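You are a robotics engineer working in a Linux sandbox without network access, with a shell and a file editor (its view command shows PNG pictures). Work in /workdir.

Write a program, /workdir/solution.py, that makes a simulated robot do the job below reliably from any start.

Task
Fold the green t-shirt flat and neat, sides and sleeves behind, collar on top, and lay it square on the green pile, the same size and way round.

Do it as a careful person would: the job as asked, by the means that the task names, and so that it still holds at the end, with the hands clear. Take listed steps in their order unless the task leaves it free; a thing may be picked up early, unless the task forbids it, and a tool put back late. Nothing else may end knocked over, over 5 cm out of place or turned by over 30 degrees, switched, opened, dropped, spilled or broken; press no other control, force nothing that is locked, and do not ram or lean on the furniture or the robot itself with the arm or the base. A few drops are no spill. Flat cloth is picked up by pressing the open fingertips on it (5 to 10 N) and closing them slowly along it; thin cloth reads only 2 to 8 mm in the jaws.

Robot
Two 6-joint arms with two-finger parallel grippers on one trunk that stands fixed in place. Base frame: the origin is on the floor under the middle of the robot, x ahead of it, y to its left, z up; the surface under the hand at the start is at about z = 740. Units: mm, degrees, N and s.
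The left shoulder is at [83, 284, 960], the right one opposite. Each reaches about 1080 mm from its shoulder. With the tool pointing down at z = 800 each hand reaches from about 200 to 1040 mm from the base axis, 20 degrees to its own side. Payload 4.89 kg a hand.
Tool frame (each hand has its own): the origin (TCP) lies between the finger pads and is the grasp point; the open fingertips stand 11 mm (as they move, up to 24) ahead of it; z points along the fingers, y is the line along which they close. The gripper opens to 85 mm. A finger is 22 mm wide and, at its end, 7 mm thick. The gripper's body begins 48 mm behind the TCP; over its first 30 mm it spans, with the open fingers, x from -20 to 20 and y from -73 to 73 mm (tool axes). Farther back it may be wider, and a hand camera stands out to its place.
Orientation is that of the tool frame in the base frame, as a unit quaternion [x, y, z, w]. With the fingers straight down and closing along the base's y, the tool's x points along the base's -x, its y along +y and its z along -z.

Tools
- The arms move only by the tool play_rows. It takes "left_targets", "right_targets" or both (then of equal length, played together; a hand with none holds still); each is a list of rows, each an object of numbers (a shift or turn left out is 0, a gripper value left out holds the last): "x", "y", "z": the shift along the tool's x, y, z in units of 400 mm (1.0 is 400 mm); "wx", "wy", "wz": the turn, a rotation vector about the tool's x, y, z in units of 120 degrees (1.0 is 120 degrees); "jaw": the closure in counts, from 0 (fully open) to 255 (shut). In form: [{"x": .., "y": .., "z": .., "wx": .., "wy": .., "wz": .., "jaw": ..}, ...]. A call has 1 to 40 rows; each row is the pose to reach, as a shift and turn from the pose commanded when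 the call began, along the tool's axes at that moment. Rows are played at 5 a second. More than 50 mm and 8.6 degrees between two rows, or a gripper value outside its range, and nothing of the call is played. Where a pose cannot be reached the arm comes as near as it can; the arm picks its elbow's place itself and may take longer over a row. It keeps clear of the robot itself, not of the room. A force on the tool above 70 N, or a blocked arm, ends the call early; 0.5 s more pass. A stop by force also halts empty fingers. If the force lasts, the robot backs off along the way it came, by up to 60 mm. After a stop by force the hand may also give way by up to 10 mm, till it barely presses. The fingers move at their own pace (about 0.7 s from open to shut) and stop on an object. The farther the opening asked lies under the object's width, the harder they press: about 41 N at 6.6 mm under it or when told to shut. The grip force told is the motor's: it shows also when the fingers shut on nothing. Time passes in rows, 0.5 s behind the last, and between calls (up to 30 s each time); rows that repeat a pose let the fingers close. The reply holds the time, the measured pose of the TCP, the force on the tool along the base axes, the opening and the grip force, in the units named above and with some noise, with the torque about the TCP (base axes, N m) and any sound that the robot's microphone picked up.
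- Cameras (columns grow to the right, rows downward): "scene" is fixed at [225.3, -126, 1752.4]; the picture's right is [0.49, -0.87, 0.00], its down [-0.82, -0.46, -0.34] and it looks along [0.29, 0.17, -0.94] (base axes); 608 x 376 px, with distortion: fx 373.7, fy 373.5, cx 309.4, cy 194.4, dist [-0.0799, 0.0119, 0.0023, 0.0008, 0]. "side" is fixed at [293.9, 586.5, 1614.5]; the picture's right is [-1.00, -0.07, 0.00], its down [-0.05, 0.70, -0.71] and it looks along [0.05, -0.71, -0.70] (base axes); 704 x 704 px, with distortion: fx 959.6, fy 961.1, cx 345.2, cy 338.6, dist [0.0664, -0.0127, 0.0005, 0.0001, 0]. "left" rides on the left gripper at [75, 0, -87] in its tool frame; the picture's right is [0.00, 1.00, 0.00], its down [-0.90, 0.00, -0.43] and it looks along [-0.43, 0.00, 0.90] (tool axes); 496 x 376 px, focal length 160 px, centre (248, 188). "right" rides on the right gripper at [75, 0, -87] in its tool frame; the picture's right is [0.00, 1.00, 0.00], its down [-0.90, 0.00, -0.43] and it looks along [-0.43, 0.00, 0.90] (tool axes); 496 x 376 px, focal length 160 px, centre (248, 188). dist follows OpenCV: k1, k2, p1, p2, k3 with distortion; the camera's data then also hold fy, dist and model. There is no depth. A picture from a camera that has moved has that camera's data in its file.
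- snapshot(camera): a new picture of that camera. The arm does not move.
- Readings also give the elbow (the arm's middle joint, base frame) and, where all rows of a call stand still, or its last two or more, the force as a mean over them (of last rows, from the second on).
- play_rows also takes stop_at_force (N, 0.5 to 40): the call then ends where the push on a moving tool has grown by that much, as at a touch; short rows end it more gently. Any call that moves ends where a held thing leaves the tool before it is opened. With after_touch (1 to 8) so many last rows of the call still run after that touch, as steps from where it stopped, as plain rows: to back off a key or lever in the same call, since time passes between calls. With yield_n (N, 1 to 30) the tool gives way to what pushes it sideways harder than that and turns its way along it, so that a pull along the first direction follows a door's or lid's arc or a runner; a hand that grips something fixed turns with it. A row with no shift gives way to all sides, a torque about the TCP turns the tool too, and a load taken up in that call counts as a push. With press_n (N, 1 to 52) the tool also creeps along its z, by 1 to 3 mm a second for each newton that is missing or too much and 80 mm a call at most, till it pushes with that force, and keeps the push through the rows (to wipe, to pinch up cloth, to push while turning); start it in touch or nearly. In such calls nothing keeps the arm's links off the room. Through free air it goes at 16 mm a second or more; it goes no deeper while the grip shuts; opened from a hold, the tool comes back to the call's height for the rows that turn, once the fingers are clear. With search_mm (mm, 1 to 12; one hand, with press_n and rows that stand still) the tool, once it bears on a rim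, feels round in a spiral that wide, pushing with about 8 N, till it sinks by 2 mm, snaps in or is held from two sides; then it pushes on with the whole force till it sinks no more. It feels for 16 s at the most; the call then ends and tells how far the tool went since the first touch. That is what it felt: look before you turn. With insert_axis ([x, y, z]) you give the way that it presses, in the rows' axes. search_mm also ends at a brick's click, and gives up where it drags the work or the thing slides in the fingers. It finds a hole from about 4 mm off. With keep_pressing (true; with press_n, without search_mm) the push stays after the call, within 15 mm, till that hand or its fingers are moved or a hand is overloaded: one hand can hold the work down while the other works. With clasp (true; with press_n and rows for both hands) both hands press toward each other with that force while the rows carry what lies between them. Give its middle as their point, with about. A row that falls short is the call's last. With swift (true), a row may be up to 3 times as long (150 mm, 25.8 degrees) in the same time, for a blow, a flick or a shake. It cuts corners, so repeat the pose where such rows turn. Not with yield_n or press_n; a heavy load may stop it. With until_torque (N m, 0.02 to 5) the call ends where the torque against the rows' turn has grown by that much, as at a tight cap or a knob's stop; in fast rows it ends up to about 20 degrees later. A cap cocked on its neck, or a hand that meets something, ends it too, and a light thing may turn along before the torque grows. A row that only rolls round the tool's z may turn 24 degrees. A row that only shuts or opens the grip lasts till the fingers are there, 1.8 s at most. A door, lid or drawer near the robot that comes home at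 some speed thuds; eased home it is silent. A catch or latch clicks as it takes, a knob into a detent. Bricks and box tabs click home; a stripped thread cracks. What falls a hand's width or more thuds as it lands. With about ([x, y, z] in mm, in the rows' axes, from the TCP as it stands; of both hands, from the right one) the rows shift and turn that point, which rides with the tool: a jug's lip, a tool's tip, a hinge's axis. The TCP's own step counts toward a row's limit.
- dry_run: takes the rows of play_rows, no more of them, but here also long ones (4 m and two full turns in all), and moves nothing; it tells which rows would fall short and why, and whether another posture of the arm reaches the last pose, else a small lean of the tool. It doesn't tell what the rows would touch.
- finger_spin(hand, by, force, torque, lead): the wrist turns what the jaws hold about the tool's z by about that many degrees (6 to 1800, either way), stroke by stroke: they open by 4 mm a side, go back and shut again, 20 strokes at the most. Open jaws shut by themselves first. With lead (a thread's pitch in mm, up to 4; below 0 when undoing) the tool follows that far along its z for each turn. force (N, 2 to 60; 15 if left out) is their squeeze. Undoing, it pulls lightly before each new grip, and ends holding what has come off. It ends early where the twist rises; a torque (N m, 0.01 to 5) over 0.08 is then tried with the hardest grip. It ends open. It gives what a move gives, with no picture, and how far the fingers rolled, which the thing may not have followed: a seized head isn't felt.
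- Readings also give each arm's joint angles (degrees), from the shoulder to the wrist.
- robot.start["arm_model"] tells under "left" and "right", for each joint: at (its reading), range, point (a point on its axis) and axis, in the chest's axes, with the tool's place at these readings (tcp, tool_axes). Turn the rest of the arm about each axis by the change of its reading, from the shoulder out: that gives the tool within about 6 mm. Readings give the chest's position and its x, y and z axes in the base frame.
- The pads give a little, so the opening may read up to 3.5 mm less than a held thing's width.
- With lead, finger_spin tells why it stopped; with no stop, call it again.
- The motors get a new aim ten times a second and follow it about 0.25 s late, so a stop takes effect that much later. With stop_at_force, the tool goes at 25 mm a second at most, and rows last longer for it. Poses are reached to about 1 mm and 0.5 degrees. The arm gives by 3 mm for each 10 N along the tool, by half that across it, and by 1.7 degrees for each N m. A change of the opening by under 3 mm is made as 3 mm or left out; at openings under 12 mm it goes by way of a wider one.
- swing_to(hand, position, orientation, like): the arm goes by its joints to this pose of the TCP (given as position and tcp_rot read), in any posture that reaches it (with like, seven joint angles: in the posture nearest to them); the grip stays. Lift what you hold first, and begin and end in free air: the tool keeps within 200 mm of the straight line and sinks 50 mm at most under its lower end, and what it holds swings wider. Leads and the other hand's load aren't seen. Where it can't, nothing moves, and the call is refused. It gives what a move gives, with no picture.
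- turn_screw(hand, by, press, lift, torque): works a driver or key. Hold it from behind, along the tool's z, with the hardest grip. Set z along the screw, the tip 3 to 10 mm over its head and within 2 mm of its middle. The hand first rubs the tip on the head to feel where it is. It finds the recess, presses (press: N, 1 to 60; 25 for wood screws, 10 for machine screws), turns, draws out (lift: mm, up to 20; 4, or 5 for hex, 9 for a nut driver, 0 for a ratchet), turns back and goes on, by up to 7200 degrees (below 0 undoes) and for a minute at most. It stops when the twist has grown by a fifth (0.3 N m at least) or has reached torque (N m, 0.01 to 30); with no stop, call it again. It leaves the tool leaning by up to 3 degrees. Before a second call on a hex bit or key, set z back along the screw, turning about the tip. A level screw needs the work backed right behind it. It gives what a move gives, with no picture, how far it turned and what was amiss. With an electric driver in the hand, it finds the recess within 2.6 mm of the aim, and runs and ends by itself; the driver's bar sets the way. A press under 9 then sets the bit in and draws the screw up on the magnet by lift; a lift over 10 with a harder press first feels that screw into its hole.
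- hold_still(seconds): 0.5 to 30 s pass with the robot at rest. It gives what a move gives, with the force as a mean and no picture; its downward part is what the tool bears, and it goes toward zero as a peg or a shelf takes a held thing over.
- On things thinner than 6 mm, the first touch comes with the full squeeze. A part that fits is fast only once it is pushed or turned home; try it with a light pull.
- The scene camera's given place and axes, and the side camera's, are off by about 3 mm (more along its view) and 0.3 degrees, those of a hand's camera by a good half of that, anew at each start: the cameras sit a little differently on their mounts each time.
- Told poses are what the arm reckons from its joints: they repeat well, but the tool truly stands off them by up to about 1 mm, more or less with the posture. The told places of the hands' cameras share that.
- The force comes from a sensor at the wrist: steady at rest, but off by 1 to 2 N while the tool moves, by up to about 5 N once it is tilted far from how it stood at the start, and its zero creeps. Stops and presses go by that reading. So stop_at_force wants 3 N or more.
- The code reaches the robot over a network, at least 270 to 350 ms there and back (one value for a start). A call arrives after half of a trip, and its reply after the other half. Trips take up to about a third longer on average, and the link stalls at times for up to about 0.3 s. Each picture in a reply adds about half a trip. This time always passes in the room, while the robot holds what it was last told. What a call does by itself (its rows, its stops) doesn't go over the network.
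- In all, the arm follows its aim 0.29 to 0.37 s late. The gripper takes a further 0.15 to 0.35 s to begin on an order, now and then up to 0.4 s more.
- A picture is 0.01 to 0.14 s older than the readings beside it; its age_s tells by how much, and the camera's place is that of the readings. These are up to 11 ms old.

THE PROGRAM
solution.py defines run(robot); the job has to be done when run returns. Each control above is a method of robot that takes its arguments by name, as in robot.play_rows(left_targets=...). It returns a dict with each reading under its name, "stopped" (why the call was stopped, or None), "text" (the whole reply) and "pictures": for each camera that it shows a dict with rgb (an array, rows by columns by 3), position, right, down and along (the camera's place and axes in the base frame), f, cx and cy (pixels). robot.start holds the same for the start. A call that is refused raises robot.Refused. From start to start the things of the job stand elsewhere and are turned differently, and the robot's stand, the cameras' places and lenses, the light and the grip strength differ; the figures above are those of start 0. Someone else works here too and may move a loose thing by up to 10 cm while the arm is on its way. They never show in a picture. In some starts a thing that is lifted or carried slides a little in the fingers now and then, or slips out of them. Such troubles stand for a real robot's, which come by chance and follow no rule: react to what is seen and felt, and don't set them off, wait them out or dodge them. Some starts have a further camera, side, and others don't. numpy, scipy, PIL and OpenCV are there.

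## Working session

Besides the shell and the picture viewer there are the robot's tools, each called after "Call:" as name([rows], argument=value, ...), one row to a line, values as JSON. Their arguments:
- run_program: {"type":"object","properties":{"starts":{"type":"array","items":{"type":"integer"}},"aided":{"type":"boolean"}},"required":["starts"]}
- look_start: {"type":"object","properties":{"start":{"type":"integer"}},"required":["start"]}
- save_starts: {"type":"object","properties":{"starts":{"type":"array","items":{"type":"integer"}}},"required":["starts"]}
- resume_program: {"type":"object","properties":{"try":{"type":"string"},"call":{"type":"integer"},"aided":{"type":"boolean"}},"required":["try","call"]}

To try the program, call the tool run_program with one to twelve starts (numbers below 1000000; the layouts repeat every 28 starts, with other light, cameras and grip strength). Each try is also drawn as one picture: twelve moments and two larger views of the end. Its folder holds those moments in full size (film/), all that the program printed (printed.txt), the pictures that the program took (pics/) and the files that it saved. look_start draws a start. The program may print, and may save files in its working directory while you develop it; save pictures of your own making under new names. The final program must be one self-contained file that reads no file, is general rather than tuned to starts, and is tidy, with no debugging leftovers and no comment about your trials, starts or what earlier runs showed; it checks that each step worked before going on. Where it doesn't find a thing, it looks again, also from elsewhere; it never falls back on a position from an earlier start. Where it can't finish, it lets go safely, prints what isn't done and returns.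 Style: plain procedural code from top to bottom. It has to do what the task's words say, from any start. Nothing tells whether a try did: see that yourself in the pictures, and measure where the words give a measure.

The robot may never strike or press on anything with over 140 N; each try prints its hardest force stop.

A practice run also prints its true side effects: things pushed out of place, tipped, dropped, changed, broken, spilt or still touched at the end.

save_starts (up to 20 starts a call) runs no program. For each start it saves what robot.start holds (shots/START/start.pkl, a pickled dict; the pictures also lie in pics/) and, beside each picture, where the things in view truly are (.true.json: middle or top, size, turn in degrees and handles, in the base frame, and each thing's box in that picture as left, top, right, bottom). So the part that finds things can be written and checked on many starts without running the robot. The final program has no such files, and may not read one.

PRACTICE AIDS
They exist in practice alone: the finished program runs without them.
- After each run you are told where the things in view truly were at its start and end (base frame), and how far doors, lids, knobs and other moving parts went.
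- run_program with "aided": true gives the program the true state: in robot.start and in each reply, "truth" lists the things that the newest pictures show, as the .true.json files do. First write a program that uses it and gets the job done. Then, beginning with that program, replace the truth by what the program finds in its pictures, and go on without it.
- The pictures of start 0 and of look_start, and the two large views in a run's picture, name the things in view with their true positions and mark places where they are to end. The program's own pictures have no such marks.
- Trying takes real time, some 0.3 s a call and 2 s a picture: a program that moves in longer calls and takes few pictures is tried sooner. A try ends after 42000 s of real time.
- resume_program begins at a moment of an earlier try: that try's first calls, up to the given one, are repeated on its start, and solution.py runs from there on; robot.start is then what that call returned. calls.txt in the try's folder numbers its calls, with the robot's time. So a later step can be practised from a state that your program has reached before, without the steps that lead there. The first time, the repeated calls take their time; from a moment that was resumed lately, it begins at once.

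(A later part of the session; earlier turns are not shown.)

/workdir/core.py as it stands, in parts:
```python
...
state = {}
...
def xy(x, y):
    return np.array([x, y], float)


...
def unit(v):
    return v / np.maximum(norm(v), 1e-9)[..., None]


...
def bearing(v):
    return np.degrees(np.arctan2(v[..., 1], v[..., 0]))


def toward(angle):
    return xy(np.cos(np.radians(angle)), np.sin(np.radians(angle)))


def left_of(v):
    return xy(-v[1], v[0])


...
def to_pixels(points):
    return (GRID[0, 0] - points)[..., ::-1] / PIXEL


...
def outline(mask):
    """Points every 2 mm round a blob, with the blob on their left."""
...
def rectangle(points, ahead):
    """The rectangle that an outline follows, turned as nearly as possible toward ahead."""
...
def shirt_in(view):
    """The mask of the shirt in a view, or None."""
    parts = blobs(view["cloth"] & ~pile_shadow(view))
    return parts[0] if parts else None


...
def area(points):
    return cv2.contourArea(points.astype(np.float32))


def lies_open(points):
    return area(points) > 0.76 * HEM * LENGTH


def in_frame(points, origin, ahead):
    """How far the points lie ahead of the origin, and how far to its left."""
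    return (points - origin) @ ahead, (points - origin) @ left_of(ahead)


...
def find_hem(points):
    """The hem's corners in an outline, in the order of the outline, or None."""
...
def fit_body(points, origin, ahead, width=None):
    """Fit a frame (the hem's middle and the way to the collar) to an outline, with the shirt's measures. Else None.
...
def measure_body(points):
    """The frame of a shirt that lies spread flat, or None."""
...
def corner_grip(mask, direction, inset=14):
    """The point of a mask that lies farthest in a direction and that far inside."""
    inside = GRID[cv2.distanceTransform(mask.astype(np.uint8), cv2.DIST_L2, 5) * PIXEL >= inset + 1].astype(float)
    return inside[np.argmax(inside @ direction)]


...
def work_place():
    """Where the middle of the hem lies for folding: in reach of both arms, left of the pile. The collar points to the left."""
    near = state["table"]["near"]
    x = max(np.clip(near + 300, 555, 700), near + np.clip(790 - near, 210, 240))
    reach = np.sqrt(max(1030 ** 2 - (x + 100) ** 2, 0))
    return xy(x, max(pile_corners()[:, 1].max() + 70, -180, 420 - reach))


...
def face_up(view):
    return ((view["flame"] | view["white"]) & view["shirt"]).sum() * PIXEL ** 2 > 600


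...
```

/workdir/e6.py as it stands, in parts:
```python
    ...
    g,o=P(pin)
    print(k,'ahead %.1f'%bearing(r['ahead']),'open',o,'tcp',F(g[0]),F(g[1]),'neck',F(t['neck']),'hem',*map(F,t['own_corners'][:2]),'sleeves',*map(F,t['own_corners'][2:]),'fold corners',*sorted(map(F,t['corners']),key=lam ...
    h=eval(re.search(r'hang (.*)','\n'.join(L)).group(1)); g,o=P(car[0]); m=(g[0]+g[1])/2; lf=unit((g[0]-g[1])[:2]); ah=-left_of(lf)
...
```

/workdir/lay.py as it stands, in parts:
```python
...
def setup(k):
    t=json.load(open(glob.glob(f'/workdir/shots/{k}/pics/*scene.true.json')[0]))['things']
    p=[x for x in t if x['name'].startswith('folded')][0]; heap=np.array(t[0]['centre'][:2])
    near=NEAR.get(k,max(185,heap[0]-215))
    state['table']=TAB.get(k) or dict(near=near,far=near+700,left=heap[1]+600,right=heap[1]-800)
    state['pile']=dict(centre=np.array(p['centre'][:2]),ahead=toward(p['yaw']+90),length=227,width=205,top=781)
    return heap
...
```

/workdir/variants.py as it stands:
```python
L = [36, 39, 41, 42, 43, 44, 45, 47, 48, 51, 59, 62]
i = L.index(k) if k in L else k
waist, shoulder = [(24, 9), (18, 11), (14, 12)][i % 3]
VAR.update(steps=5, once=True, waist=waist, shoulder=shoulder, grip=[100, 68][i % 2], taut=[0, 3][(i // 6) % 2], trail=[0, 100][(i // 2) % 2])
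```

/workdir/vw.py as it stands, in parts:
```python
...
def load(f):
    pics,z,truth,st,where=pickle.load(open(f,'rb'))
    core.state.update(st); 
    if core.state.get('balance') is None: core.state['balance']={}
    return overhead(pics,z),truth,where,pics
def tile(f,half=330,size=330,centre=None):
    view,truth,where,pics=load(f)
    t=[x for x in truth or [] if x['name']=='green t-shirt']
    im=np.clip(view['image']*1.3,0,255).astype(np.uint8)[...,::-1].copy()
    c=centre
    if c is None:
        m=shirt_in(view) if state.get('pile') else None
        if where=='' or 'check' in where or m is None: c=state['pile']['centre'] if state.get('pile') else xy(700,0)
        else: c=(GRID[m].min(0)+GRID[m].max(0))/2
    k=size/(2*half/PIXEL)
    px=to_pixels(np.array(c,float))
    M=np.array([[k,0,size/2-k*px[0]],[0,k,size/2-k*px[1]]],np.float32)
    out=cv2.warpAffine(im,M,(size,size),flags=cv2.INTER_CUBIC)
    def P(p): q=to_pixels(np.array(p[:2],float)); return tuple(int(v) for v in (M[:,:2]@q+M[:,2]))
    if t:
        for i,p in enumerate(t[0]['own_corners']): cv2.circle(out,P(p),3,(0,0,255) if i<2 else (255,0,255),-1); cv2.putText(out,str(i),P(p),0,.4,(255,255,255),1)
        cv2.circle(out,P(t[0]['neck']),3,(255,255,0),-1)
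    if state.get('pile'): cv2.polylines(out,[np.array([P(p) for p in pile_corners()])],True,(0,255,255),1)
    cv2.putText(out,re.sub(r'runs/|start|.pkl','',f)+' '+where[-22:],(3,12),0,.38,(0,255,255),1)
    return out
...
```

View /workdir/pics/e4_1.png

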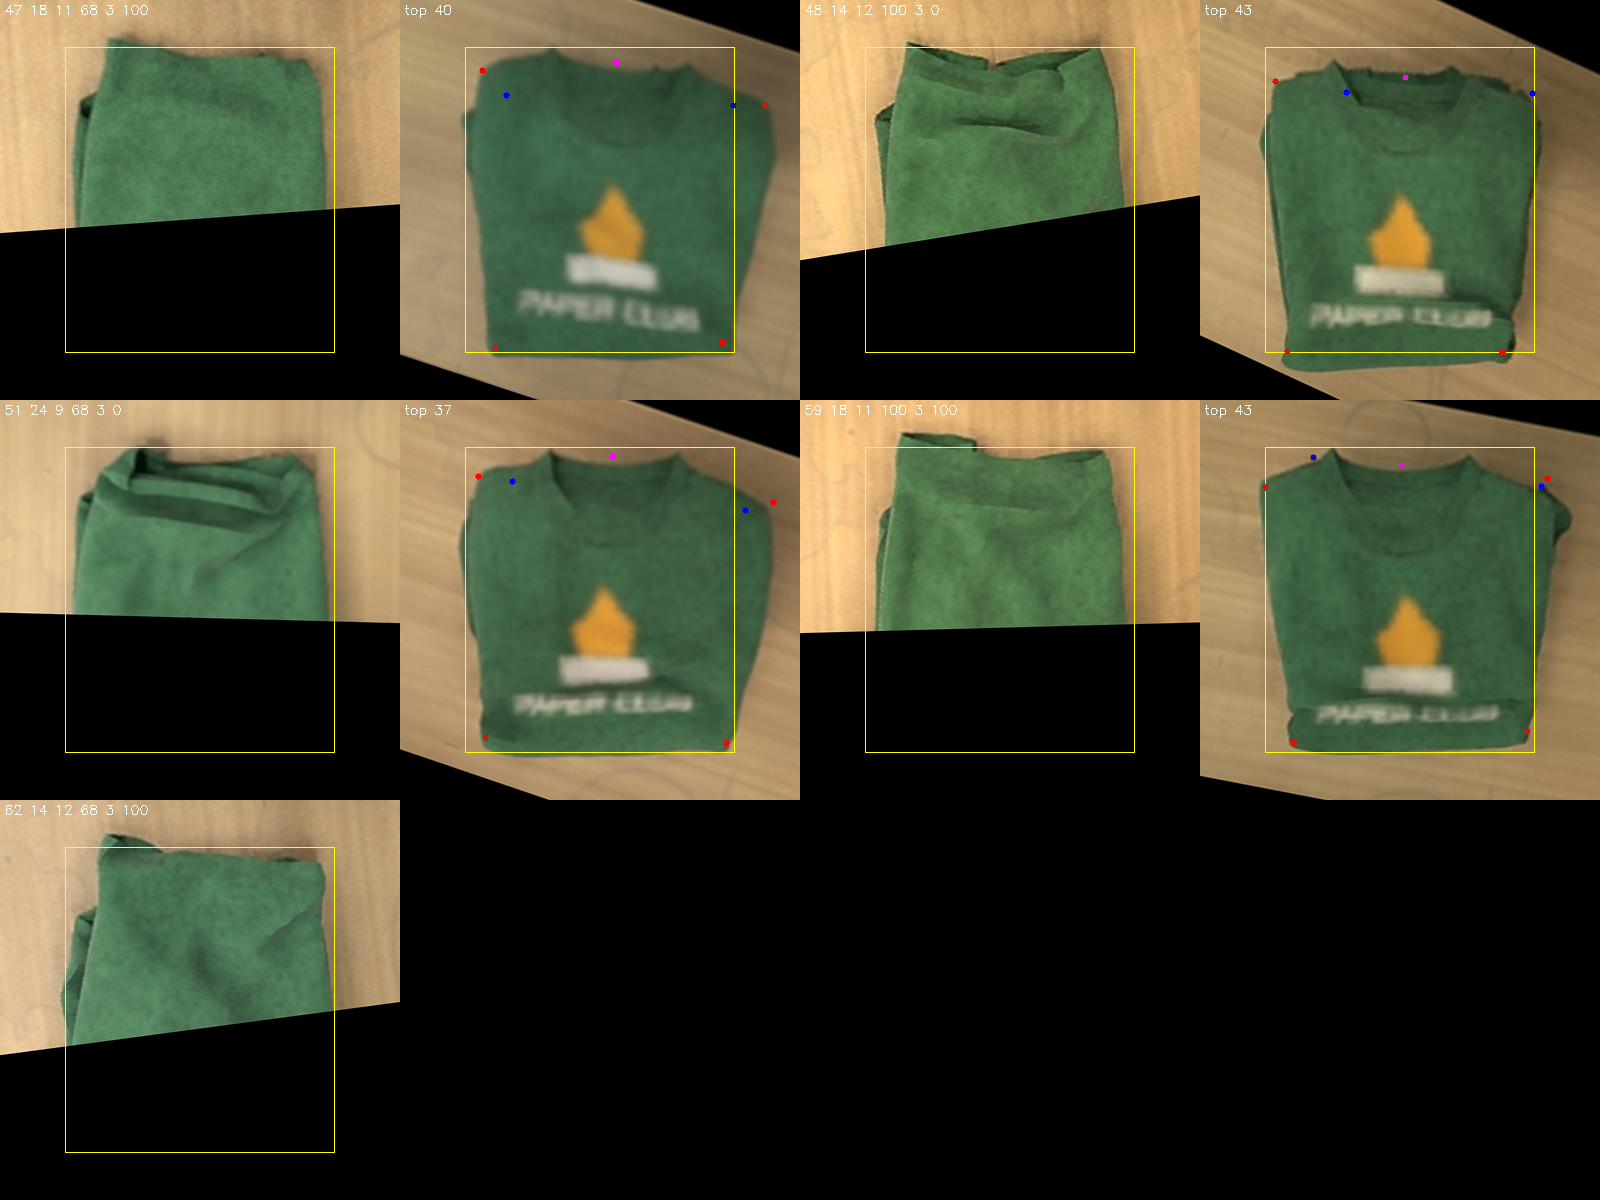

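```bash
cd /workdir && cat lay.py | head -30; python3 - <<'P'
import lay, numpy as np
from core import *
for k in range(28):
    lay.setup(k); t=state['table']; p=state['pile']
    print(k,'near %d far %d left %d right %d'%(t['near'],t['far'],t['left'],t['right']),'pile',p['centre'].round(),'dir %.0f'%bearing(p['ahead']),'from near %d to far %d'%(p['centre'][0]-t['near'],t['far']-p['centre'][0]),'work',work_place().round())
P
```

```text
import json,glob,pickle,time,numpy as np,core
from core import *
NEAR={0:188,1:182,2:290,3:346,4:336,5:530,6:588,7:288,8:192,9:244,11:394,15:244,23:338,13:536,12:490}
TAB={}
for f in sorted(glob.glob('/workdir/runs/00[78]_start*/v06.pkl')):
    TAB[int(f.split('start')[1].split('/')[0])]=pickle.load(open(f,'rb'))[3]['table']
def setup(k):
    t=json.load(open(glob.glob(f'/workdir/shots/{k}/pics/*scene.true.json')[0]))['things']
    p=[x for x in t if x['name'].startswith('folded')][0]; heap=np.array(t[0]['centre'][:2])
    near=NEAR.get(k,max(185,heap[0]-215))
    state['table']=TAB.get(k) or dict(near=near,far=near+700,left=heap[1]+600,right=heap[1]-800)
    state['pile']=dict(centre=np.array(p['centre'][:2]),ahead=toward(p['yaw']+90),length=227,width=205,top=781)
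    return heap
def report(poses):
    poses={h:sum(w,[]) for h,w in poses.items()}
    L,R=[[arm(h,*q) for q in poses[h]] for h in HANDS]
    lean=lambda h:max(int(np.degrees(np.arccos(np.clip(-q[1].apply(UP)[2],-1,1)))) for q in poses[h])
    return 'roomL',min(int(a[1][0]) for a in L),'roomR',min(int(a[1][0]) for a in R),'gap',min(int(gap(a[0],b[0])[0]) for a,b in zip(L,R)),'lean',lean('left'),lean('right')
if __name__=='__main__':
    for k in range(28):
        heap=setup(k); place=work_place(); print(k,{a:int(b) for a,b in state['table'].items()},'heap',heap.round(),'pile',state['pile']['centre'].round(),round(bearing(state['pile']['ahead'])),'place',place.round())
0 near 188 far 902 left 652 right -756 pile [ 486. -365.] dir -24 from near 298 to far 416 work [ 555. -155.]
1 near 190 far 908 left 548 right -856 pile [ 428. -357.] dir 15 from near 238 to far 480 work [ 555. -159.]
2 near 288 far 1008 left 648 right -756 pile [ 616. -265.] dir -15 from near 328 to far 392 work [588. -67.]
3 near 338 far 1058 left 502 right -902 pile [ 620. -555.] dir 11 from near 282 to far 438 work [ 638. -180.]
4 near 342 far 1060 left 648 right -758 pile [ 586. -389.] dir 8 from near 244 to far 474 work [ 642. -180.]
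5 near 538 far 1258 left 598 right -804 pile [ 734. -291.] dir 1 from near 196 to far 524 work [ 778. -117.]
6 near 586 far 1310 left 750 right -648 pile [ 906. -247.] dir -5 from near 320 to far 404 work [796. -65.]
7 near 286 far 1004 left 650 right -756 pile [ 583. -383.] dir -17 from near 297 to far 421 work [ 586. -180.]
8 near 190 far 908 left 748 right -654 pile [ 483. -262.] dir -23 from near 293 to far 425 work [555. -53.]
9 near 242 far 958 left 596 right -802 pile [ 457. -395.] dir -3 from near 215 to far 501 work [ 555. -180.]
10 near 338 far 1058 left 598 right -804 pile [ 659. -412.] dir 28 from near 321 to far 399 work [ 638. -180.]
11 near 392 far 1114 left 698 right -700 pile [ 648. -232.] dir -15 from near 256 to far 466 work [692. -34.]
12 near 492 far 1204 left 746 right -654 pile [ 698. -286.] dir -19 from near 206 to far 506 work [732. -82.]
13 near 538 far 1254 left 598 right -806 pile [ 777. -309.] dir -17 from near 239 to far 477 work [ 778. -108.]
14 near 338 far 1058 left 798 right -602 pile [ 641. -230.] dir 18 from near 303 to far 417 work [638. -27.]
15 near 238 far 960 left 800 right -604 pile [ 500. -120.] dir 15 from near 262 to far 460 work [555.  78.]
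16 near 242 far 958 left 646 right -752 pile [ 565. -277.] dir 31 from near 323 to far 393 work [555. -61.]
17 near 192 far 906 left 546 right -856 pile [ 416. -391.] dir 22 from near 224 to far 490 work [ 555. -180.]
18 near 236 far 958 left 704 right -700 pile [ 485. -265.] dir 8 from near 249 to far 473 work [555. -78.]
19 near 240 far 958 left 598 right -806 pile [ 433. -369.] dir 18 from near 193 to far 525 work [ 555. -166.]
20 near 438 far 1158 left 600 right -806 pile [ 644. -474.] dir 25 from near 206 to far 514 work [ 700. -180.]
21 near 238 far 960 left 600 right -804 pile [ 457. -385.] dir -8 from near 219 to far 503 work [ 555. -180.]
22 near 342 far 1054 left 598 right -798 pile [ 603. -454.] dir -21 from near 261 to far 451 work [ 642. -180.]
23 near 340 far 1060 left 400 right -1004 pile [ 582. -604.] dir 19 from near 242 to far 478 work [ 640. -180.]
24 near 331 far 1031 left 641 right -759 pile [ 540. -440.] dir 17 from near 209 to far 491 work [ 631. -180.]
25 near 466 far 1166 left 686 right -714 pile [ 759. -379.] dir 6 from near 293 to far 407 work [ 706. -180.]
26 near 191 far 891 left 585 right -815 pile [ 523. -392.] dir 6 from near 332 to far 368 work [ 555. -180.]
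27 near 391 far 1091 left 492 right -908 pile [ 641. -443.] dir -6 from near 250 to far 450 work [ 691. -180.]
```

```bash
cd /workdir && ls runs | sed 's/_start/ /' | awk '{a[$1]=a[$1]" "$2} END{for(k in a) print k":"a[k]}' | sort; for r in 007 008 009 010 011; do f=$(ls -d runs/${r}_start* | head -1); echo "== $r"; grep -h '^VAR' runs/${r}_start*/log.txt | sort | uniq -c; grep -A1 '^def \(carry_to\|fold_\|stack\|lay_on\|transfer\|turn\|put\|drag\)' $f/solution.py | grep -v '^--' | cut -c1-200; done
```

```text
003: 4
004: 10 11 14 4 7 9
005: 0 1 11 15 2 23 3 4 5 6 7 8
006: 0 1 11 15 2 23 3 4 5 7 8 9
007: 0 1 10 11 2 3 4 5 6 7 8 9
008: 12 13 14 15 16 17 18 19 20 21 22 23
009: 0 1 2 3
010: 24 25 26 27 28 29 30 31 32 33 34 35
011: 24 25 26 27 28 29 30 31 32 33 34 35
012: 36 39 41 42 43 44 45 47 48 51 59 62
mock: 
== 007
      1 VAR {'rounds': 4, 'style': 'A', 'side': 'n', 'tilt': 0, 'end': 1}
      1 VAR {'rounds': 4, 'style': 'A', 'side': 'n', 'tilt': 30, 'end': 1}
      1 VAR {'rounds': 4, 'style': 'A', 'side': 'u', 'tilt': 0, 'end': -1}
      1 VAR {'rounds': 4, 'style': 'A', 'side': 'u', 'tilt': 15, 'end': 1}
      1 VAR {'rounds': 4, 'style': 'B', 'side': 'n', 'tilt': 0, 'end': -1}
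      1 VAR {'rounds': 4, 'style': 'B', 'side': 'n', 'tilt': 15, 'end': 1}
      1 VAR {'rounds': 4, 'style': 'B', 'side': 'u', 'tilt': 0, 'end': 1}
      1 VAR {'rounds': 4, 'style': 'B', 'side': 'u', 'tilt': 30, 'end': 1}
      1 VAR {'rounds': 4, 'style': 'C', 'side': 'n', 'tilt': 0, 'end': 1}
      1 VAR {'rounds': 4, 'style': 'C', 'side': 'n', 'tilt': 30, 'end': 1}
      1 VAR {'rounds': 4, 'style': 'C', 'side': 'u', 'tilt': 0, 'end': -1}
      1 VAR {'rounds': 4, 'style': 'C', 'side': 'u', 'tilt': 15, 'end': 1}
def fold_side(view, body, way):
    """Fold one side and its sleeve onto the back."""
def fold_hem(view, body):
    """Fold the lower half onto the back of the upper one."""
def put_on_pile(view, body):
    """Lift the folded shirt by its collar end and lay it on the pile, face up."""
== 008
      1 VAR {'rounds': 6, 'skew': 0, 'sway': 0, 'wipe': 0, 'deep': 3, 'lays': 1, 'bite': 6}
      1 VAR {'rounds': 6, 'skew': 0, 'sway': 0, 'wipe': 0, 'deep': 9, 'lays': 1, 'bite': 11}
      1 VAR {'rounds': 6, 'skew': 0, 'sway': 0, 'wipe': 1, 'deep': 3, 'lays': 2, 'bite': 11}
      1 VAR {'rounds': 6, 'skew': 0, 'sway': 0, 'wipe': 1, 'deep': 9, 'lays': 2, 'bite': 6}
      1 VAR {'rounds': 6, 'skew': 0, 'sway': 100, 'wipe': 0, 'deep': 3, 'lays': 1, 'bite': 11}
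      1 VAR {'rounds': 6, 'skew': 0, 'sway': 100, 'wipe': 0, 'deep': 9, 'lays': 1, 'bite': 6}
      1 VAR {'rounds': 6, 'skew': 0, 'sway': 100, 'wipe': 1, 'deep': 3, 'lays': 1, 'bite': 6}
      1 VAR {'rounds': 6, 'skew': 0, 'sway': 100, 'wipe': 1, 'deep': 9, 'lays': 1, 'bite': 11}
      1 VAR {'rounds': 6, 'skew': 15, 'sway': 0, 'wipe': 0, 'deep': 3, 'lays': 2, 'bite': 6}
      1 VAR {'rounds': 6, 'skew': 15, 'sway': 0, 'wipe': 0, 'deep': 9, 'lays': 2, 'bite': 11}
      1 VAR {'rounds': 6, 'skew': 15, 'sway': 0, 'wipe': 1, 'deep': 3, 'lays': 1, 'bite': 6}
      1 VAR {'rounds': 6, 'skew': 15, 'sway': 0, 'wipe': 1, 'deep': 9, 'lays': 1, 'bite': 11}
def fold_side(view, body, way):
    """Fold one side and its sleeve onto the back, a little narrower at the hem."""
def fold_hem(view, body):
    """Fold the lower half onto the back of the upper one."""
def put_on_pile(view, body):
    """Lift the folded shirt by its fold and lay it on the pile, face up."""
== 009
def fold_side(view, body, way):
    """Fold one side and its sleeve onto the back, a little narrower at the hem."""
def fold_hem(view, body):
    """Fold the lower half onto the back of the upper one."""
def put_on_pile(view, body):
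    """Lift the folded shirt by its fold and lay it on the pile, face up."""
== 010
      2 VAR {'rounds': 4, 'skews': (0, 12, 24, 36), 'end': -1, 'waist': 68, 'short': 2, 'shoulder': 0, 'bite': 8}
      2 VAR {'rounds': 4, 'skews': (0, 12, 24, 36), 'end': -1, 'waist': 80, 'short': 2, 'shoulder': 0, 'bite': 8}
      2 VAR {'rounds': 4, 'skews': (0, 12, 24, 36), 'end': 1, 'waist': 90, 'short': 5, 'shoulder': 0, 'bite': 8}
      2 VAR {'rounds': 4, 'skews': (12, 24, 36), 'end': -1, 'waist': 68, 'short': 2, 'shoulder': 0, 'bite': 8}
      2 VAR {'rounds': 4, 'skews': (12, 24, 36), 'end': -1, 'waist': 80, 'short': 2, 'shoulder': 0, 'bite': 8}
      2 VAR {'rounds': 4, 'skews': (12, 24, 36), 'end': 1, 'waist': 90, 'short': 5, 'shoulder': 0, 'bite': 8}
def fold_side(view, body, way):
    """Fold one side and its sleeve onto the back. The crease slants toward the middle of the hem, so the flap stays shut."""
def fold_hem(view, body):
    """Fold the lower half onto the back of the upper one."""
def put_on_pile(view, body):
    """Lift the folded shirt by its fold and lay it on the pile, face up."""
== 011
      2 VAR {'rounds': 4, 'skews': (0, 12, 24, 36), 'end': -1, 'waist': 68, 'short': 2, 'shoulder': 0, 'bite': 8}
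      2 VAR {'rounds': 4, 'skews': (0, 12, 24, 36), 'end': -1, 'waist': 80, 'short': 2, 'shoulder': 0, 'bite': 8}
      2 VAR {'rounds': 4, 'skews': (0, 12, 24, 36), 'end': 1, 'waist': 90, 'short': 5, 'shoulder': 0, 'bite': 8}
      2 VAR {'rounds': 4, 'skews': (12, 24, 36), 'end': -1, 'waist': 68, 'short': 2, 'shoulder': 0, 'bite': 8}
      2 VAR {'rounds': 4, 'skews': (12, 24, 36), 'end': -1, 'waist': 80, 'short': 2, 'shoulder': 0, 'bite': 8}
      2 VAR {'rounds': 4, 'skews': (12, 24, 36), 'end': 1, 'waist': 90, 'short': 5, 'shoulder': 0, 'bite': 8}
def fold_side(view, body, way):
    """Fold one side and its sleeve onto the back. The crease slants toward the middle of the hem, so the flap stays shut."""
def fold_hem(view, body):
    """Fold the lower half onto the back of the upper one."""
def put_on_pile(view, body):
    """Lift the folded shirt by its fold and lay it on the pile, face up."""grep: runs/009_start*/log.txt: No such file or directory
```

```bash
cd /workdir && sed -n '/^def put_on_pile/,/^def check/p' runs/007_start0/solution.py | head -70; sed -n '/^def put_on_pile/,/^def check/p' runs/011_start24/solution.py | head -50; grep -h 'put_on_pile' runs/007_start*/log.txt | wc -l; for d in runs/007_start*; do echo $d $(grep -h '^VAR' $d/log.txt) $(grep -c put_on_pile $d/log.txt); done
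```

```text
def put_on_pile(view, body):
    """Lift the folded shirt by its collar end and lay it on the pile, face up."""
    mask, pile = shirt_in(view), state["pile"]
    points = outline(mask)
    packet = rectangle(points, body["ahead"])
    ahead, end = packet["ahead"], VAR['end']
    print('packet', packet)
    grips = {hand: corner_grip(mask, end * ahead - SIDE[hand] * left_of(ahead), 16) for hand in HANDS}
    starts, options = grips, dict(opening=55, force=9)
    if VAR['style'] == 'C':
        starts = {hand: grips[hand] + 14 * end * ahead for hand in HANDS}
        grips = {hand: grips[hand] - 11 * end * ahead for hand in HANDS}
        options['sweep'] = dict.fromkeys(HANDS, -25 * end * ahead)
    line, goal, length, top = bearing(ahead) - 90, bearing(pile["ahead"]) + 90, packet["length"], pile["top"]
    middle = packet["centre"] + end * ahead * (length / 2 - 16)
    final, back = pile["centre"] + end * pile["ahead"] * (length / 2 - 16), -end * pile["ahead"]
    keys = [(middle - 50 * end * ahead, TABLE + 130, line), (middle - 120 * end * ahead, top + length + 25, (3 * line + goal) / 4),
            (final + back * (length + 10), top + length + 25, goal), (final + back * (length + 5), top + length - 15, goal),
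            (final + back * (0.6 * length + 8), top + 0.62 * length, goal), (final + back * (0.25 * length + 8), top + 0.3 * length, goal),
            (final, top + 22, goal)]
    ways = {}
    for hand in HANDS:
        u, v = (grips[hand] - middle) @ ahead, abs((grips[hand] - middle) @ left_of(ahead))
        ways[hand] = [(at(starts[hand], TABLE + 4 + 27 * np.sin(np.radians(VAR['tilt']))), line + 90 + 90 * (1 + end))]
        ways[hand] += [(at(c + SIDE[hand] * v * toward(a) + (u * pile["ahead"] if i > 1 else u * ahead), z), a + 90 + 90 * (1 + end))
                       for i, (c, z, a) in enumerate(keys)]
    poses, _ = plan(ways, tilt=VAR['tilt'])
    done = pinch(poses, view, **options) and carry(poses, 1, 4, 45)
    state["robot"].snapshot(camera="scene")
    done = done and carry(poses, 4, step=30)
    set_down()
    return done


def run(robot):
    state.update(robot=robot, reading=robot.start, camera={}, balance={})
    state["pose"] = {hand: measured(hand) for hand in HANDS}
    view = find_table()
    state["pile"] = measure_pile(spot_pile(view))
    print(state["table"], state["pile"])
    result = spread(GRID[shirt_in(view)].mean(0).astype(float))
    if not result:
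        return
    view, body = result
    print(body)
    centre = body["origin"] + body["ahead"] * LENGTH / 2
    for way in (-1, 1):
        for _ in range(2):
            done = fold_side(view, body, way)
            view = survey(centre, 350, TABLE + 8)
            if done:
                break
            VAR['style'] = 'A'
    for _ in range(2):
        done = fold_hem(view, body)
        view = survey(body["origin"] + body["ahead"] * 300, 350, TABLE + 18)
        if done:
            break
        VAR['style'] = 'A'
    put_on_pile(view, body)
    travel({"left": rest_pose("left"), "right": viewpoint("right", at(state["pile"]["centre"], TABLE + 40), 330, 0)})
    overhead([look("right")], state["pile"]["top"] + 15)

# ================================================================ dev hooks
import os as _os, sys as _sys, time as _time, pickle as _pickle, traceback as _tb
_run, _overhead, _plan = run, overhead, plan
_D = dict(n=0, v=0, t0=0, truth=None)
def _shirt():
    for t in _D['truth'] or []:
        if t['name'] == 'green t-shirt': return t
def put_on_pile(view, body):
    """Lift the folded shirt by its fold and lay it on the pile, face up."""
    mask, pile, ahead, e = shirt_in(view), state["pile"], body["ahead"], VAR['end']
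    points = outline(mask)
    packet = rectangle(points, ahead)
    length, top = pile["length"] + 10, pile["top"]
    print('packet', packet)
    corners = {hand: corner_grip(mask, e * ahead - SIDE[hand] * left_of(ahead), 16) for hand in HANDS}
    if e > 0:
        v = (GRID - body["origin"]) @ left_of(ahead)
        corners = {hand: corner_grip(mask & (cv2.dilate((abs(v + SIDE[hand] * 80) < 3).astype(np.uint8), disc(16)) > 0), ahead, 16) for hand in HANDS}
    line, goal = bearing(ahead) - 90, bearing(pile["ahead"]) + 90
    middle = body["origin"] + ahead * ((np.mean(list(corners.values()), 0) - body["origin"]) @ ahead - e * VAR['bite'])
    final = pile["centre"] + e * pile["ahead"] * (length / 2 - VAR['bite'] - (5 if e < 0 else 20))
    start, end = middle - e * 150 * ahead, final - e * pile["ahead"] * (length - 10)
    keys = [(middle - e * 60 * ahead, TABLE + 130, line), (start, top + length + 15, line), (end, top + length + 15, goal)]
    keys += [(final - e * pile["ahead"] * u, top + z, goal) for u, z in ((length - 30, length - 25), (0.5 * length, 0.6 * length), (35, 60), (0, 20))]
    ways = {}
    for hand in HANDS:
        v = abs((corners[hand] - middle) @ left_of(ahead))
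        ways[hand] = [(at(corners[hand] - e * VAR['bite'] * ahead, TABLE + 4), line + 90)]
        ways[hand] += [(at(c + SIDE[hand] * v * toward(a), z), a + 90) for c, z, a in keys]
    poses, _ = plan(ways)
    done = pinch(poses, view, -e * ahead, 50, 9) and carry(poses, 1, 4, 45)
    state["robot"].snapshot(camera="scene")
    if not (done and carry(poses, 4, step=30)):
        set_down()
        return False
    let_go()
    return True


def run(robot):
    state.update(robot=robot, reading=robot.start, camera={}, balance={})
    state["pose"] = {hand: measured(hand) for hand in HANDS}
    view = find_table()
    state["pile"] = measure_pile(spot_pile(view))
    print(state["table"], state["pile"])
    result = spread(GRID[shirt_in(view)].mean(0).astype(float))
    if not result:
        return
    view, body = result
    width = body["width"]
    print(body)
    centre = body["origin"] + body["ahead"] * LENGTH / 2
    for way in (-1, 1):
        for _ in range(2):
            done = fold_side(view, body, way)
            view = survey(centre, 350, TABLE + 8, way > 0 and done)
            new = fit_body(outline(shirt_in(view)), body["origin"], body["ahead"], 0 if way > 0 and done else 1, width)
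63
runs/007_start0 VAR {'rounds': 4, 'style': 'A', 'side': 'n', 'tilt': 0, 'end': 1} 7
runs/007_start1 VAR {'rounds': 4, 'style': 'B', 'side': 'u', 'tilt': 0, 'end': 1} 7
runs/007_start10 VAR {'rounds': 4, 'style': 'B', 'side': 'n', 'tilt': 0, 'end': -1} 0
runs/007_start11 VAR {'rounds': 4, 'style': 'C', 'side': 'u', 'tilt': 0, 'end': -1} 7
runs/007_start2 VAR {'rounds': 4, 'style': 'C', 'side': 'n', 'tilt': 0, 'end': 1} 7
runs/007_start3 VAR {'rounds': 4, 'style': 'A', 'side': 'u', 'tilt': 15, 'end': 1} 7
runs/007_start4 VAR {'rounds': 4, 'style': 'B', 'side': 'n', 'tilt': 15, 'end': 1} 7
runs/007_start5 VAR {'rounds': 4, 'style': 'C', 'side': 'u', 'tilt': 15, 'end': 1} 7
runs/007_start6 VAR {'rounds': 4, 'style': 'A', 'side': 'n', 'tilt': 30, 'end': 1} 0
runs/007_start7 VAR {'rounds': 4, 'style': 'B', 'side': 'u', 'tilt': 30, 'end': 1} 7
runs/007_start8 VAR {'rounds': 4, 'style': 'C', 'side': 'n', 'tilt': 30, 'end': 1} 7
runs/007_start9 VAR {'rounds': 4, 'style': 'A', 'side': 'u', 'tilt': 0, 'end': -1} 0
```

```bash
cd /workdir && cat > e8.py <<'P'
# spread views that were accepted (or nearly), in the body's frame, with sleeve measures
import glob,pickle,sys,re,numpy as np
from vw import *
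import os
cache='spread.pkl'; D=pickle.load(open(cache,'rb')) if os.path.exists(cache) else {}
for run in sys.argv[1:]:
  for f in sorted(glob.glob(f'runs/{run}_start*/v*.pkl')):
    if f in D: continue
    raw=pickle.load(open(f,'rb')); D[f]=None
    if 'survey' not in raw[4] or not raw[3].get('pile') or 'fold' in raw[4]: continue
    t=[x for x in raw[2] or [] if x['name']=='green t-shirt']
    view,truth,where,pics=load(f); m=shirt_in(view)
    if m is None: continue
    pts=outline(m)
    if not lies_open(pts): continue
    hem=find_hem(pts); body=hem and fit_body(pts,(hem[0]+hem[1])/2,left_of(unit(hem[1]-hem[0])))
    if not body or abs(bearing(body['ahead'])-90)>20: continue
    g=np.stack(np.meshgrid(np.arange(510,-20,-2.),np.arange(290,-290,-2.),indexing='ij'),-1)@np.array([body['ahead'],left_of(body['ahead'])])+body['origin']
    px=to_pixels(g).astype(np.float32); im=cv2.remap(view['image'],px[...,0],px[...,1],cv2.INTER_LINEAR)
    D[f]=dict(pts=pts,body=body,im=np.clip(im*1.3,0,255).astype(np.uint8),truth=t and t[0],face=face_up(dict(view,shirt=m)))
pickle.dump(D,open(cache,'wb'))
print(sum(v is not None for v in D.values()))
P
time python3 e8.py 008 011 012
```

```text
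34
real	1m18.325s
user	1m14.518s
sys	0m1.705s
```

```bash
cd /workdir && cat > e9.py <<'P'
import pickle,sys,re,numpy as np
from core import *
D={k:v for k,v in pickle.load(open('spread.pkl','rb')).items() if v and any(r in k for r in sys.argv[1:] or ['runs'])}
tiles=[]
def notch(pts,body,way):
    u,v=in_frame(pts,body['origin'],body['ahead']); v=v*way
    return [int(v[(abs(u-s)<3)].max(initial=0)) for s in (300,340,380,410,430)]
for f,d in D.items():
    b=d['body']; im=d['im'][...,::-1].copy(); ok=measure_body(d['pts']) is not None
    P=lambda q:(lambda u,v:(int((290-v)/2),int((510-u)/2)))(*in_frame(np.array(q[:2],float),b['origin'],b['ahead']))
    if d['truth']:
        for q in d['truth']['own_corners']: cv2.circle(im,P(q),2,(0,0,255),-1)
    name=re.sub(r'runs/|start|.pkl','',f); cv2.putText(im,name+(' ok' if ok else ' NO')+(' up' if d['face'] else ''),(70,200),0,.45,(255,255,255),1)
    u,v=in_frame(d['pts'],b['origin'],b['ahead'])
    A=[area(np.c_[np.clip(u,250,999),np.clip(v*w,b['width']/2-40,999)])/100 for w in (1,-1)]
    print(name,ok,'W %d L %d'%(b['width'],b['length']),notch(d['pts'],b,1),notch(d['pts'],b,-1),np.round(A))
    tiles.append(im)
while len(tiles)%6: tiles.append(tiles[0]*0)
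cv2.imwrite('pics/e9.png',np.vstack([np.hstack(tiles[i:i+6]) for i in range(0,len(tiles),6)]))
P
python3 e9.py
```

```text
008_13/v09 True W 330 L 486 [223, 248, 234, 189, 159] [177, 195, 214, 211, 174] [163. 121.]
008_13/v10 True W 328 L 486 [220, 244, 236, 189, 159] [176, 194, 214, 210, 171] [162. 122.]
008_13/v11 True W 328 L 485 [221, 243, 234, 188, 156] [177, 194, 214, 208, 171] [161. 122.]
008_14/v09 True W 342 L 476 [183, 195, 210, 181, 138] [177, 181, 190, 147, 129] [97. 72.]
008_16/v09 True W 349 L 480 [220, 243, 196, 171, 139] [168, 184, 200, 211, 186] [126.  95.]
008_17/v09 False W 342 L 485 [191, 211, 228, 194, 158] [152, 145, 132, 118, 107] [120.  21.]
008_18/v09 True W 341 L 470 [239, 262, 222, 175, 129] [180, 194, 209, 200, 154] [162. 104.]
008_22/v09 True W 343 L 474 [221, 211, 203, 172, 135] [168, 181, 188, 195, 171] [122.  87.]
008_22/v10 True W 343 L 474 [222, 211, 203, 174, 135] [168, 181, 188, 194, 171] [122.  87.]
008_22/v11 True W 343 L 474 [224, 214, 205, 173, 136] [167, 176, 178, 178, 157] [125.  75.]
011_24/v09 True W 346 L 483 [229, 252, 239, 192, 157] [170, 185, 200, 209, 184] [157.  98.]
011_26/v09 True W 346 L 480 [230, 256, 237, 190, 153] [157, 161, 175, 152, 135] [158.  49.]
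011_27/v09 True W 350 L 478 [235, 259, 236, 191, 149] [180, 192, 205, 213, 178] [155. 102.]
011_28/v09 True W 339 L 470 [223, 241, 195, 162, 123] [175, 188, 205, 197, 162] [129.  99.]
011_29/v09 True W 346 L 484 [224, 254, 218, 178, 148] [174, 191, 209, 212, 173] [141. 102.]
011_30/v09 True W 331 L 488 [209, 205, 199, 180, 150] [206, 232, 261, 228, 182] [121. 162.]
011_31/v10 True W 347 L 482 [207, 207, 206, 182, 150] [178, 197, 210, 213, 182] [112. 110.]
011_32/v11 False W 283 L 478 [222, 245, 204, 160, 130] [118, 108, 94, 86, 81] [181.  15.]
011_34/v10 True W 347 L 482 [198, 194, 184, 178, 158] [170, 189, 203, 204, 169] [94. 93.]
011_35/v09 True W 343 L 475 [225, 247, 229, 171, 134] [213, 237, 239, 185, 149] [143. 138.]
012_36/v13 True W 329 L 486 [208, 227, 189, 166, 135] [158, 170, 179, 132, 118] [127.  64.]
012_39/v13 True W 346 L 476 [192, 180, 163, 137, 110] [170, 183, 200, 201, 170] [70. 88.]
012_41/v16 True W 334 L 478 [225, 216, 210, 182, 145] [174, 189, 201, 202, 181] [136. 110.]
012_42/v13 False W 342 L 467 [166, 148, 130, 112, 92] [217, 237, 246, 173, 134] [ 33. 135.]
012_42/v16 True W 352 L 476 [208, 228, 172, 147, 125] [204, 223, 235, 212, 178] [ 97. 132.]
012_43/v13 False W 321 L 482 [183, 178, 163, 150, 132] [165, 182, 197, 203, 178] [ 88. 114.]
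012_43/v16 True W 339 L 481 [192, 186, 169, 157, 137] [170, 186, 201, 207, 184] [ 85. 106.]
012_44/v13 True W 350 L 479 [225, 251, 233, 181, 144] [184, 199, 207, 149, 131] [145.  75.]
012_45/v23 False W 338 L 443 [167, 171, 166, 137, 100] [148, 135, 130, 129, 76] [59. 18.]
012_47/v13 True W 344 L 482 [225, 245, 239, 179, 143] [207, 233, 259, 218, 174] [146. 146.]
012_48/v13 True W 350 L 481 [226, 245, 246, 183, 150] [215, 235, 260, 213, 174] [144. 145.]
012_51/v13 True W 335 L 478 [218, 248, 218, 180, 148] [219, 249, 251, 188, 152] [147. 157.]
012_59/v13 True W 344 L 481 [230, 258, 236, 189, 149] [216, 239, 248, 194, 159] [159. 146.]
012_62/v20 True W 332 L 486 [217, 210, 187, 159, 135] [176, 194, 215, 202, 172] [113. 116.]
```

View /workdir/pics/e9.png

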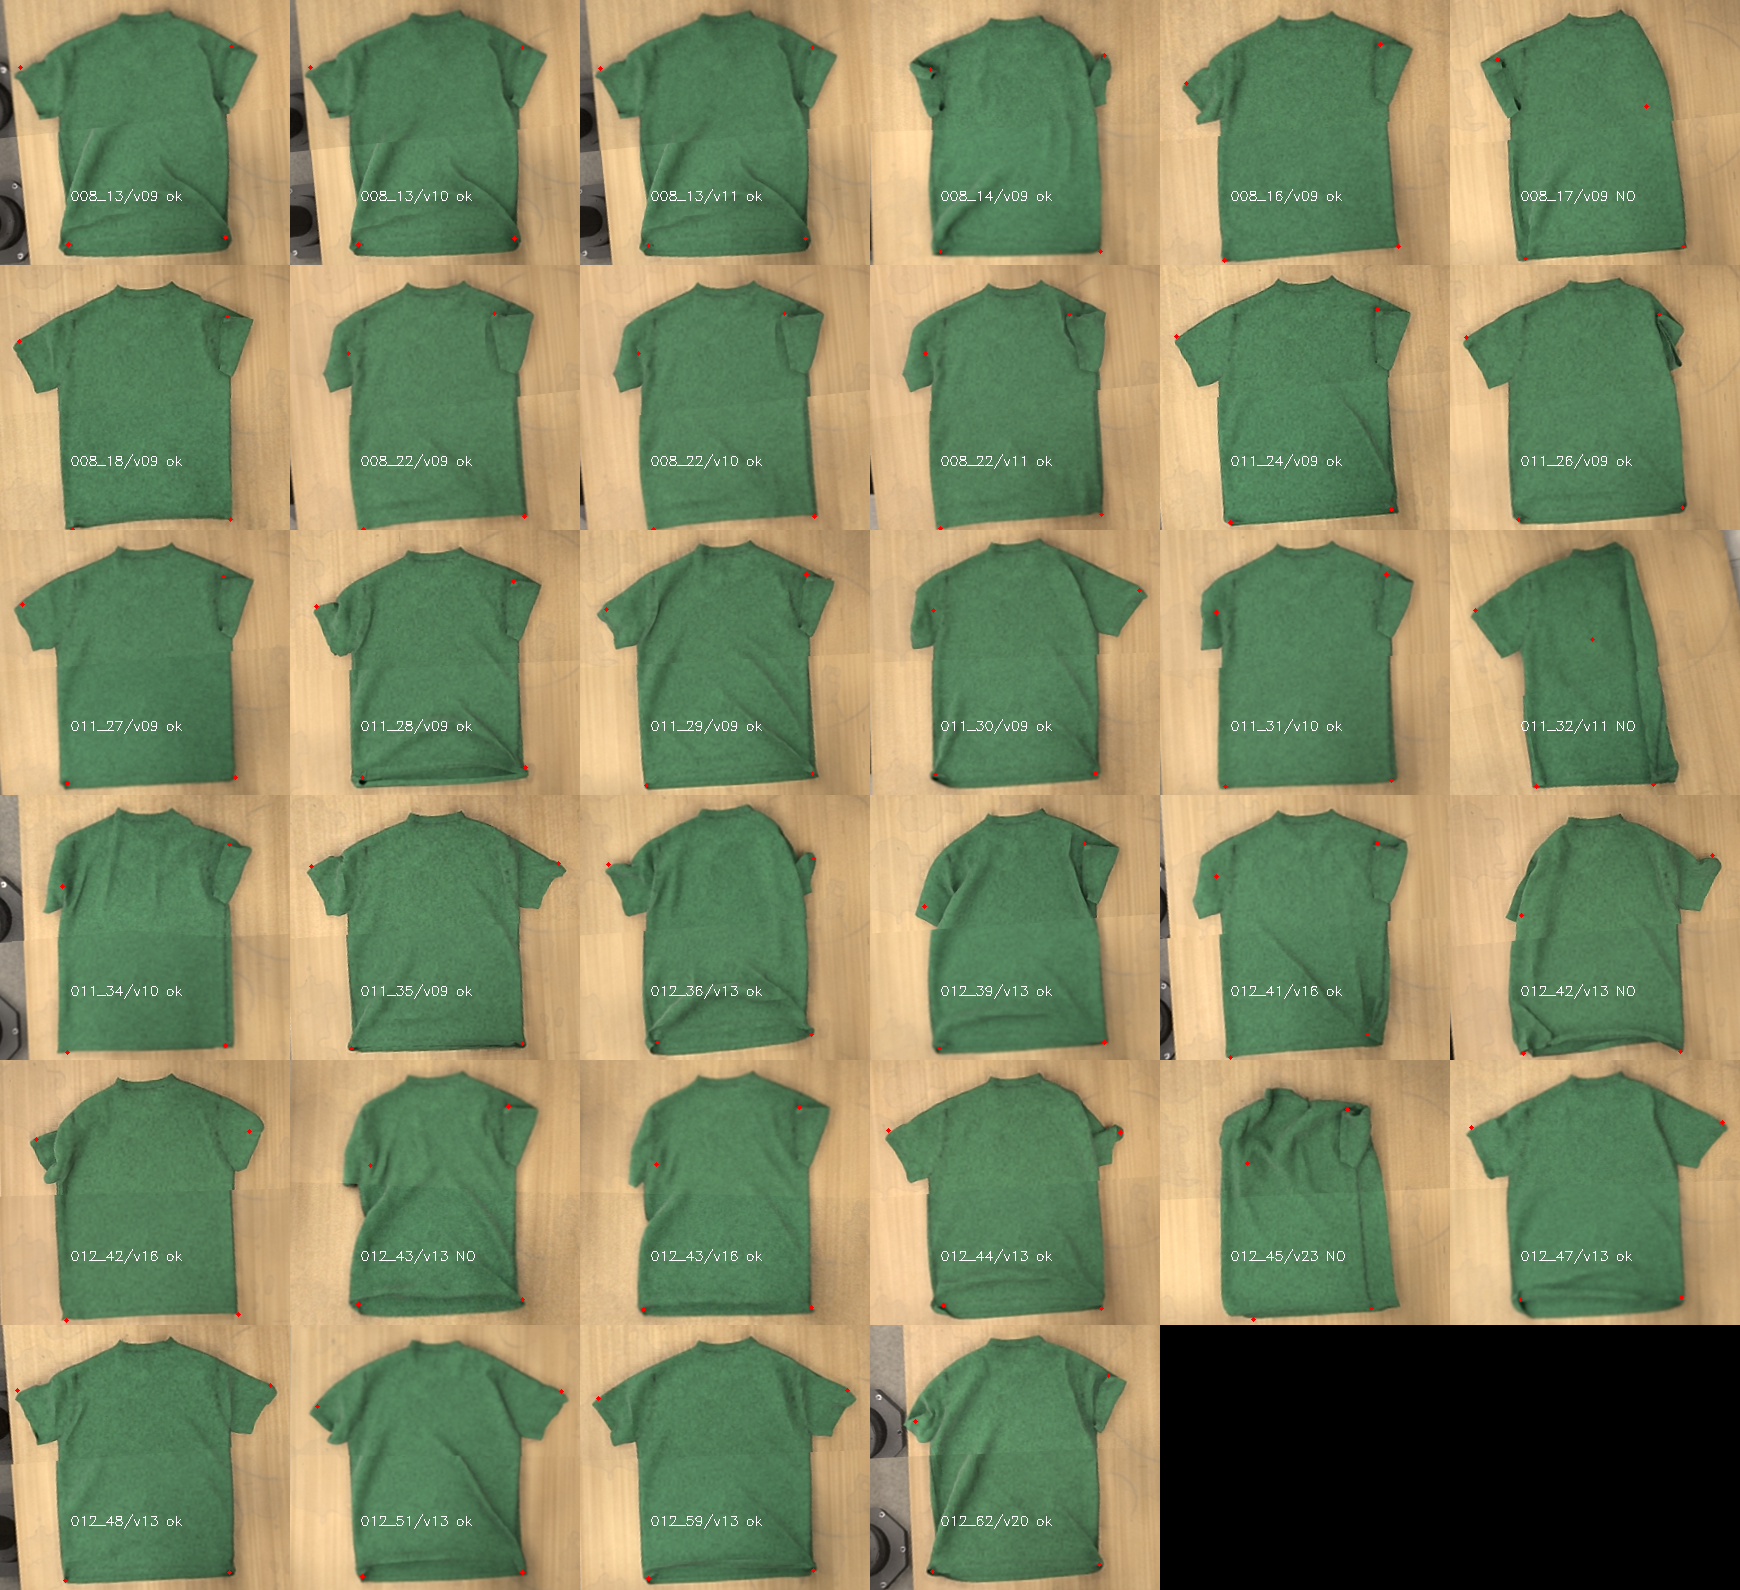

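```bash
cd /workdir && cat > e10.py <<'P'
import glob,pickle,sys,re,numpy as np
from vw import *
def facing(points, centre, direction):
    for _ in range(2):
        out, along = in_frame(points, centre, direction)
        side = (out > 0) & (abs(along) < 0.65 * abs(along).max())
        direction=toward(bearing(direction) - np.degrees(np.arctan(np.polyfit(along[side], out[side], 1)[0])))
    return direction
run=sys.argv[1]
for k in sys.argv[2:]:
    fs=sorted(glob.glob(f'runs/{run}_start{k}/v*.pkl')); W=[(f,pickle.load(open(f,'rb'))[4]) for f in fs]
    st=[f for f,w in W if w.startswith('fold_sides')]; pk=[f for f,w in W if w.startswith('fold_hem')]
    if not pk: continue
    view,truth,_,_=load(st[-1]); pts=outline(shirt_in(view)); r=rectangle(pts,xy(0,1)); t=[x for x in truth if x['name']=='green t-shirt'][0]
    u,v=in_frame(pts,r['centre'],r['ahead']); prof=[(int(v[abs(u-s)<8].max()),int(v[abs(u-s)<8].min())) for s in (-220,-110,0,80,160)]
    print(k,'strip %.1f W %.0f'%(bearing(r['ahead']),r['width']),'neck v %.0f'%in_frame(np.array(t['neck'][:2]),r['centre'],r['ahead'])[1],prof,end=' ')
    view,truth,_,_=load(pk[-1]); pts=outline(shirt_in(view)); t=[x for x in truth if x['name']=='green t-shirt'][0]; c=pts.mean(0)
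    a=-facing(pts,c,-r['ahead']); m=shirt_in(view); cs=np.array([corner_grip(m,w*left_of(a)-a,16) for w in (1,-1)])
    print('| fold normal %.1f'%bearing(a),'packet rect %.1f'%bearing(rectangle(pts,xy(0,1))['ahead']),'to neck %.1f'%bearing(np.array(t['neck'][:2])-cs.mean(0)))
P
python3 e10.py 012 36 39 41 42 43 44 47 48 51 59 62
```

```text
36 strip 85.6 W 192 neck v 3 [(82, -82), (93, -93), (96, -99), (101, -99), (105, -109)] | fold normal 88.4 packet rect 87.7 to neck 87.8
39 strip 83.1 W 193 neck v 6 [(76, -100), (97, -99), (103, -95), (93, -95), (91, -95)] | fold normal 81.5 packet rect 75.7 to neck 82.9
41 strip 86.6 W 180 neck v 4 [(93, -86), (95, -93), (90, -90), (89, -89), (89, -85)] | fold normal 85.9 packet rect 84.5 to neck 88.3
42 strip 88.0 W 179 neck v -9 [(71, -82), (83, -87), (90, -90), (91, -96), (95, -100)] | fold normal 86.2 packet rect 80.4 to neck 85.9
43 strip 89.8 W 179 neck v 2 [(90, -89), (94, -91), (88, -90), (89, -86), (93, -88)] | fold normal 94.1 packet rect 91.0 to neck 90.6
44 strip 83.3 W 192 neck v 8 [(82, -89), (93, -94), (94, -96), (97, -100), (100, -101)] | fold normal 86.7 packet rect 83.7 to neck 85.4
47 strip 87.4 W 185 neck v -6 [(82, -86), (91, -92), (93, -92), (92, -92), (94, -95)] | fold normal 87.2 packet rect 85.7 to neck 86.9
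48 strip 84.6 W 182 neck v 7 [(86, -89), (90, -91), (90, -90), (90, -91), (93, -92)] | fold normal 84.6 packet rect 80.7 to neck 85.6
51 strip 90.9 W 190 neck v -7 [(83, -80), (92, -91), (96, -95), (99, -97), (98, -99)] | fold normal 87.6 packet rect 91.5 to neck 89.2
59 strip 88.3 W 192 neck v 3 [(87, -84), (93, -92), (96, -97), (96, -96), (96, -94)] | fold normal 88.2 packet rect 88.2 to neck 89.1
62 strip 86.1 W 202 neck v -8 [(87, -92), (97, -98), (102, -103), (101, -103), (104, -105)] | fold normal 84.1 packet rect 82.5 to neck 86.0
```

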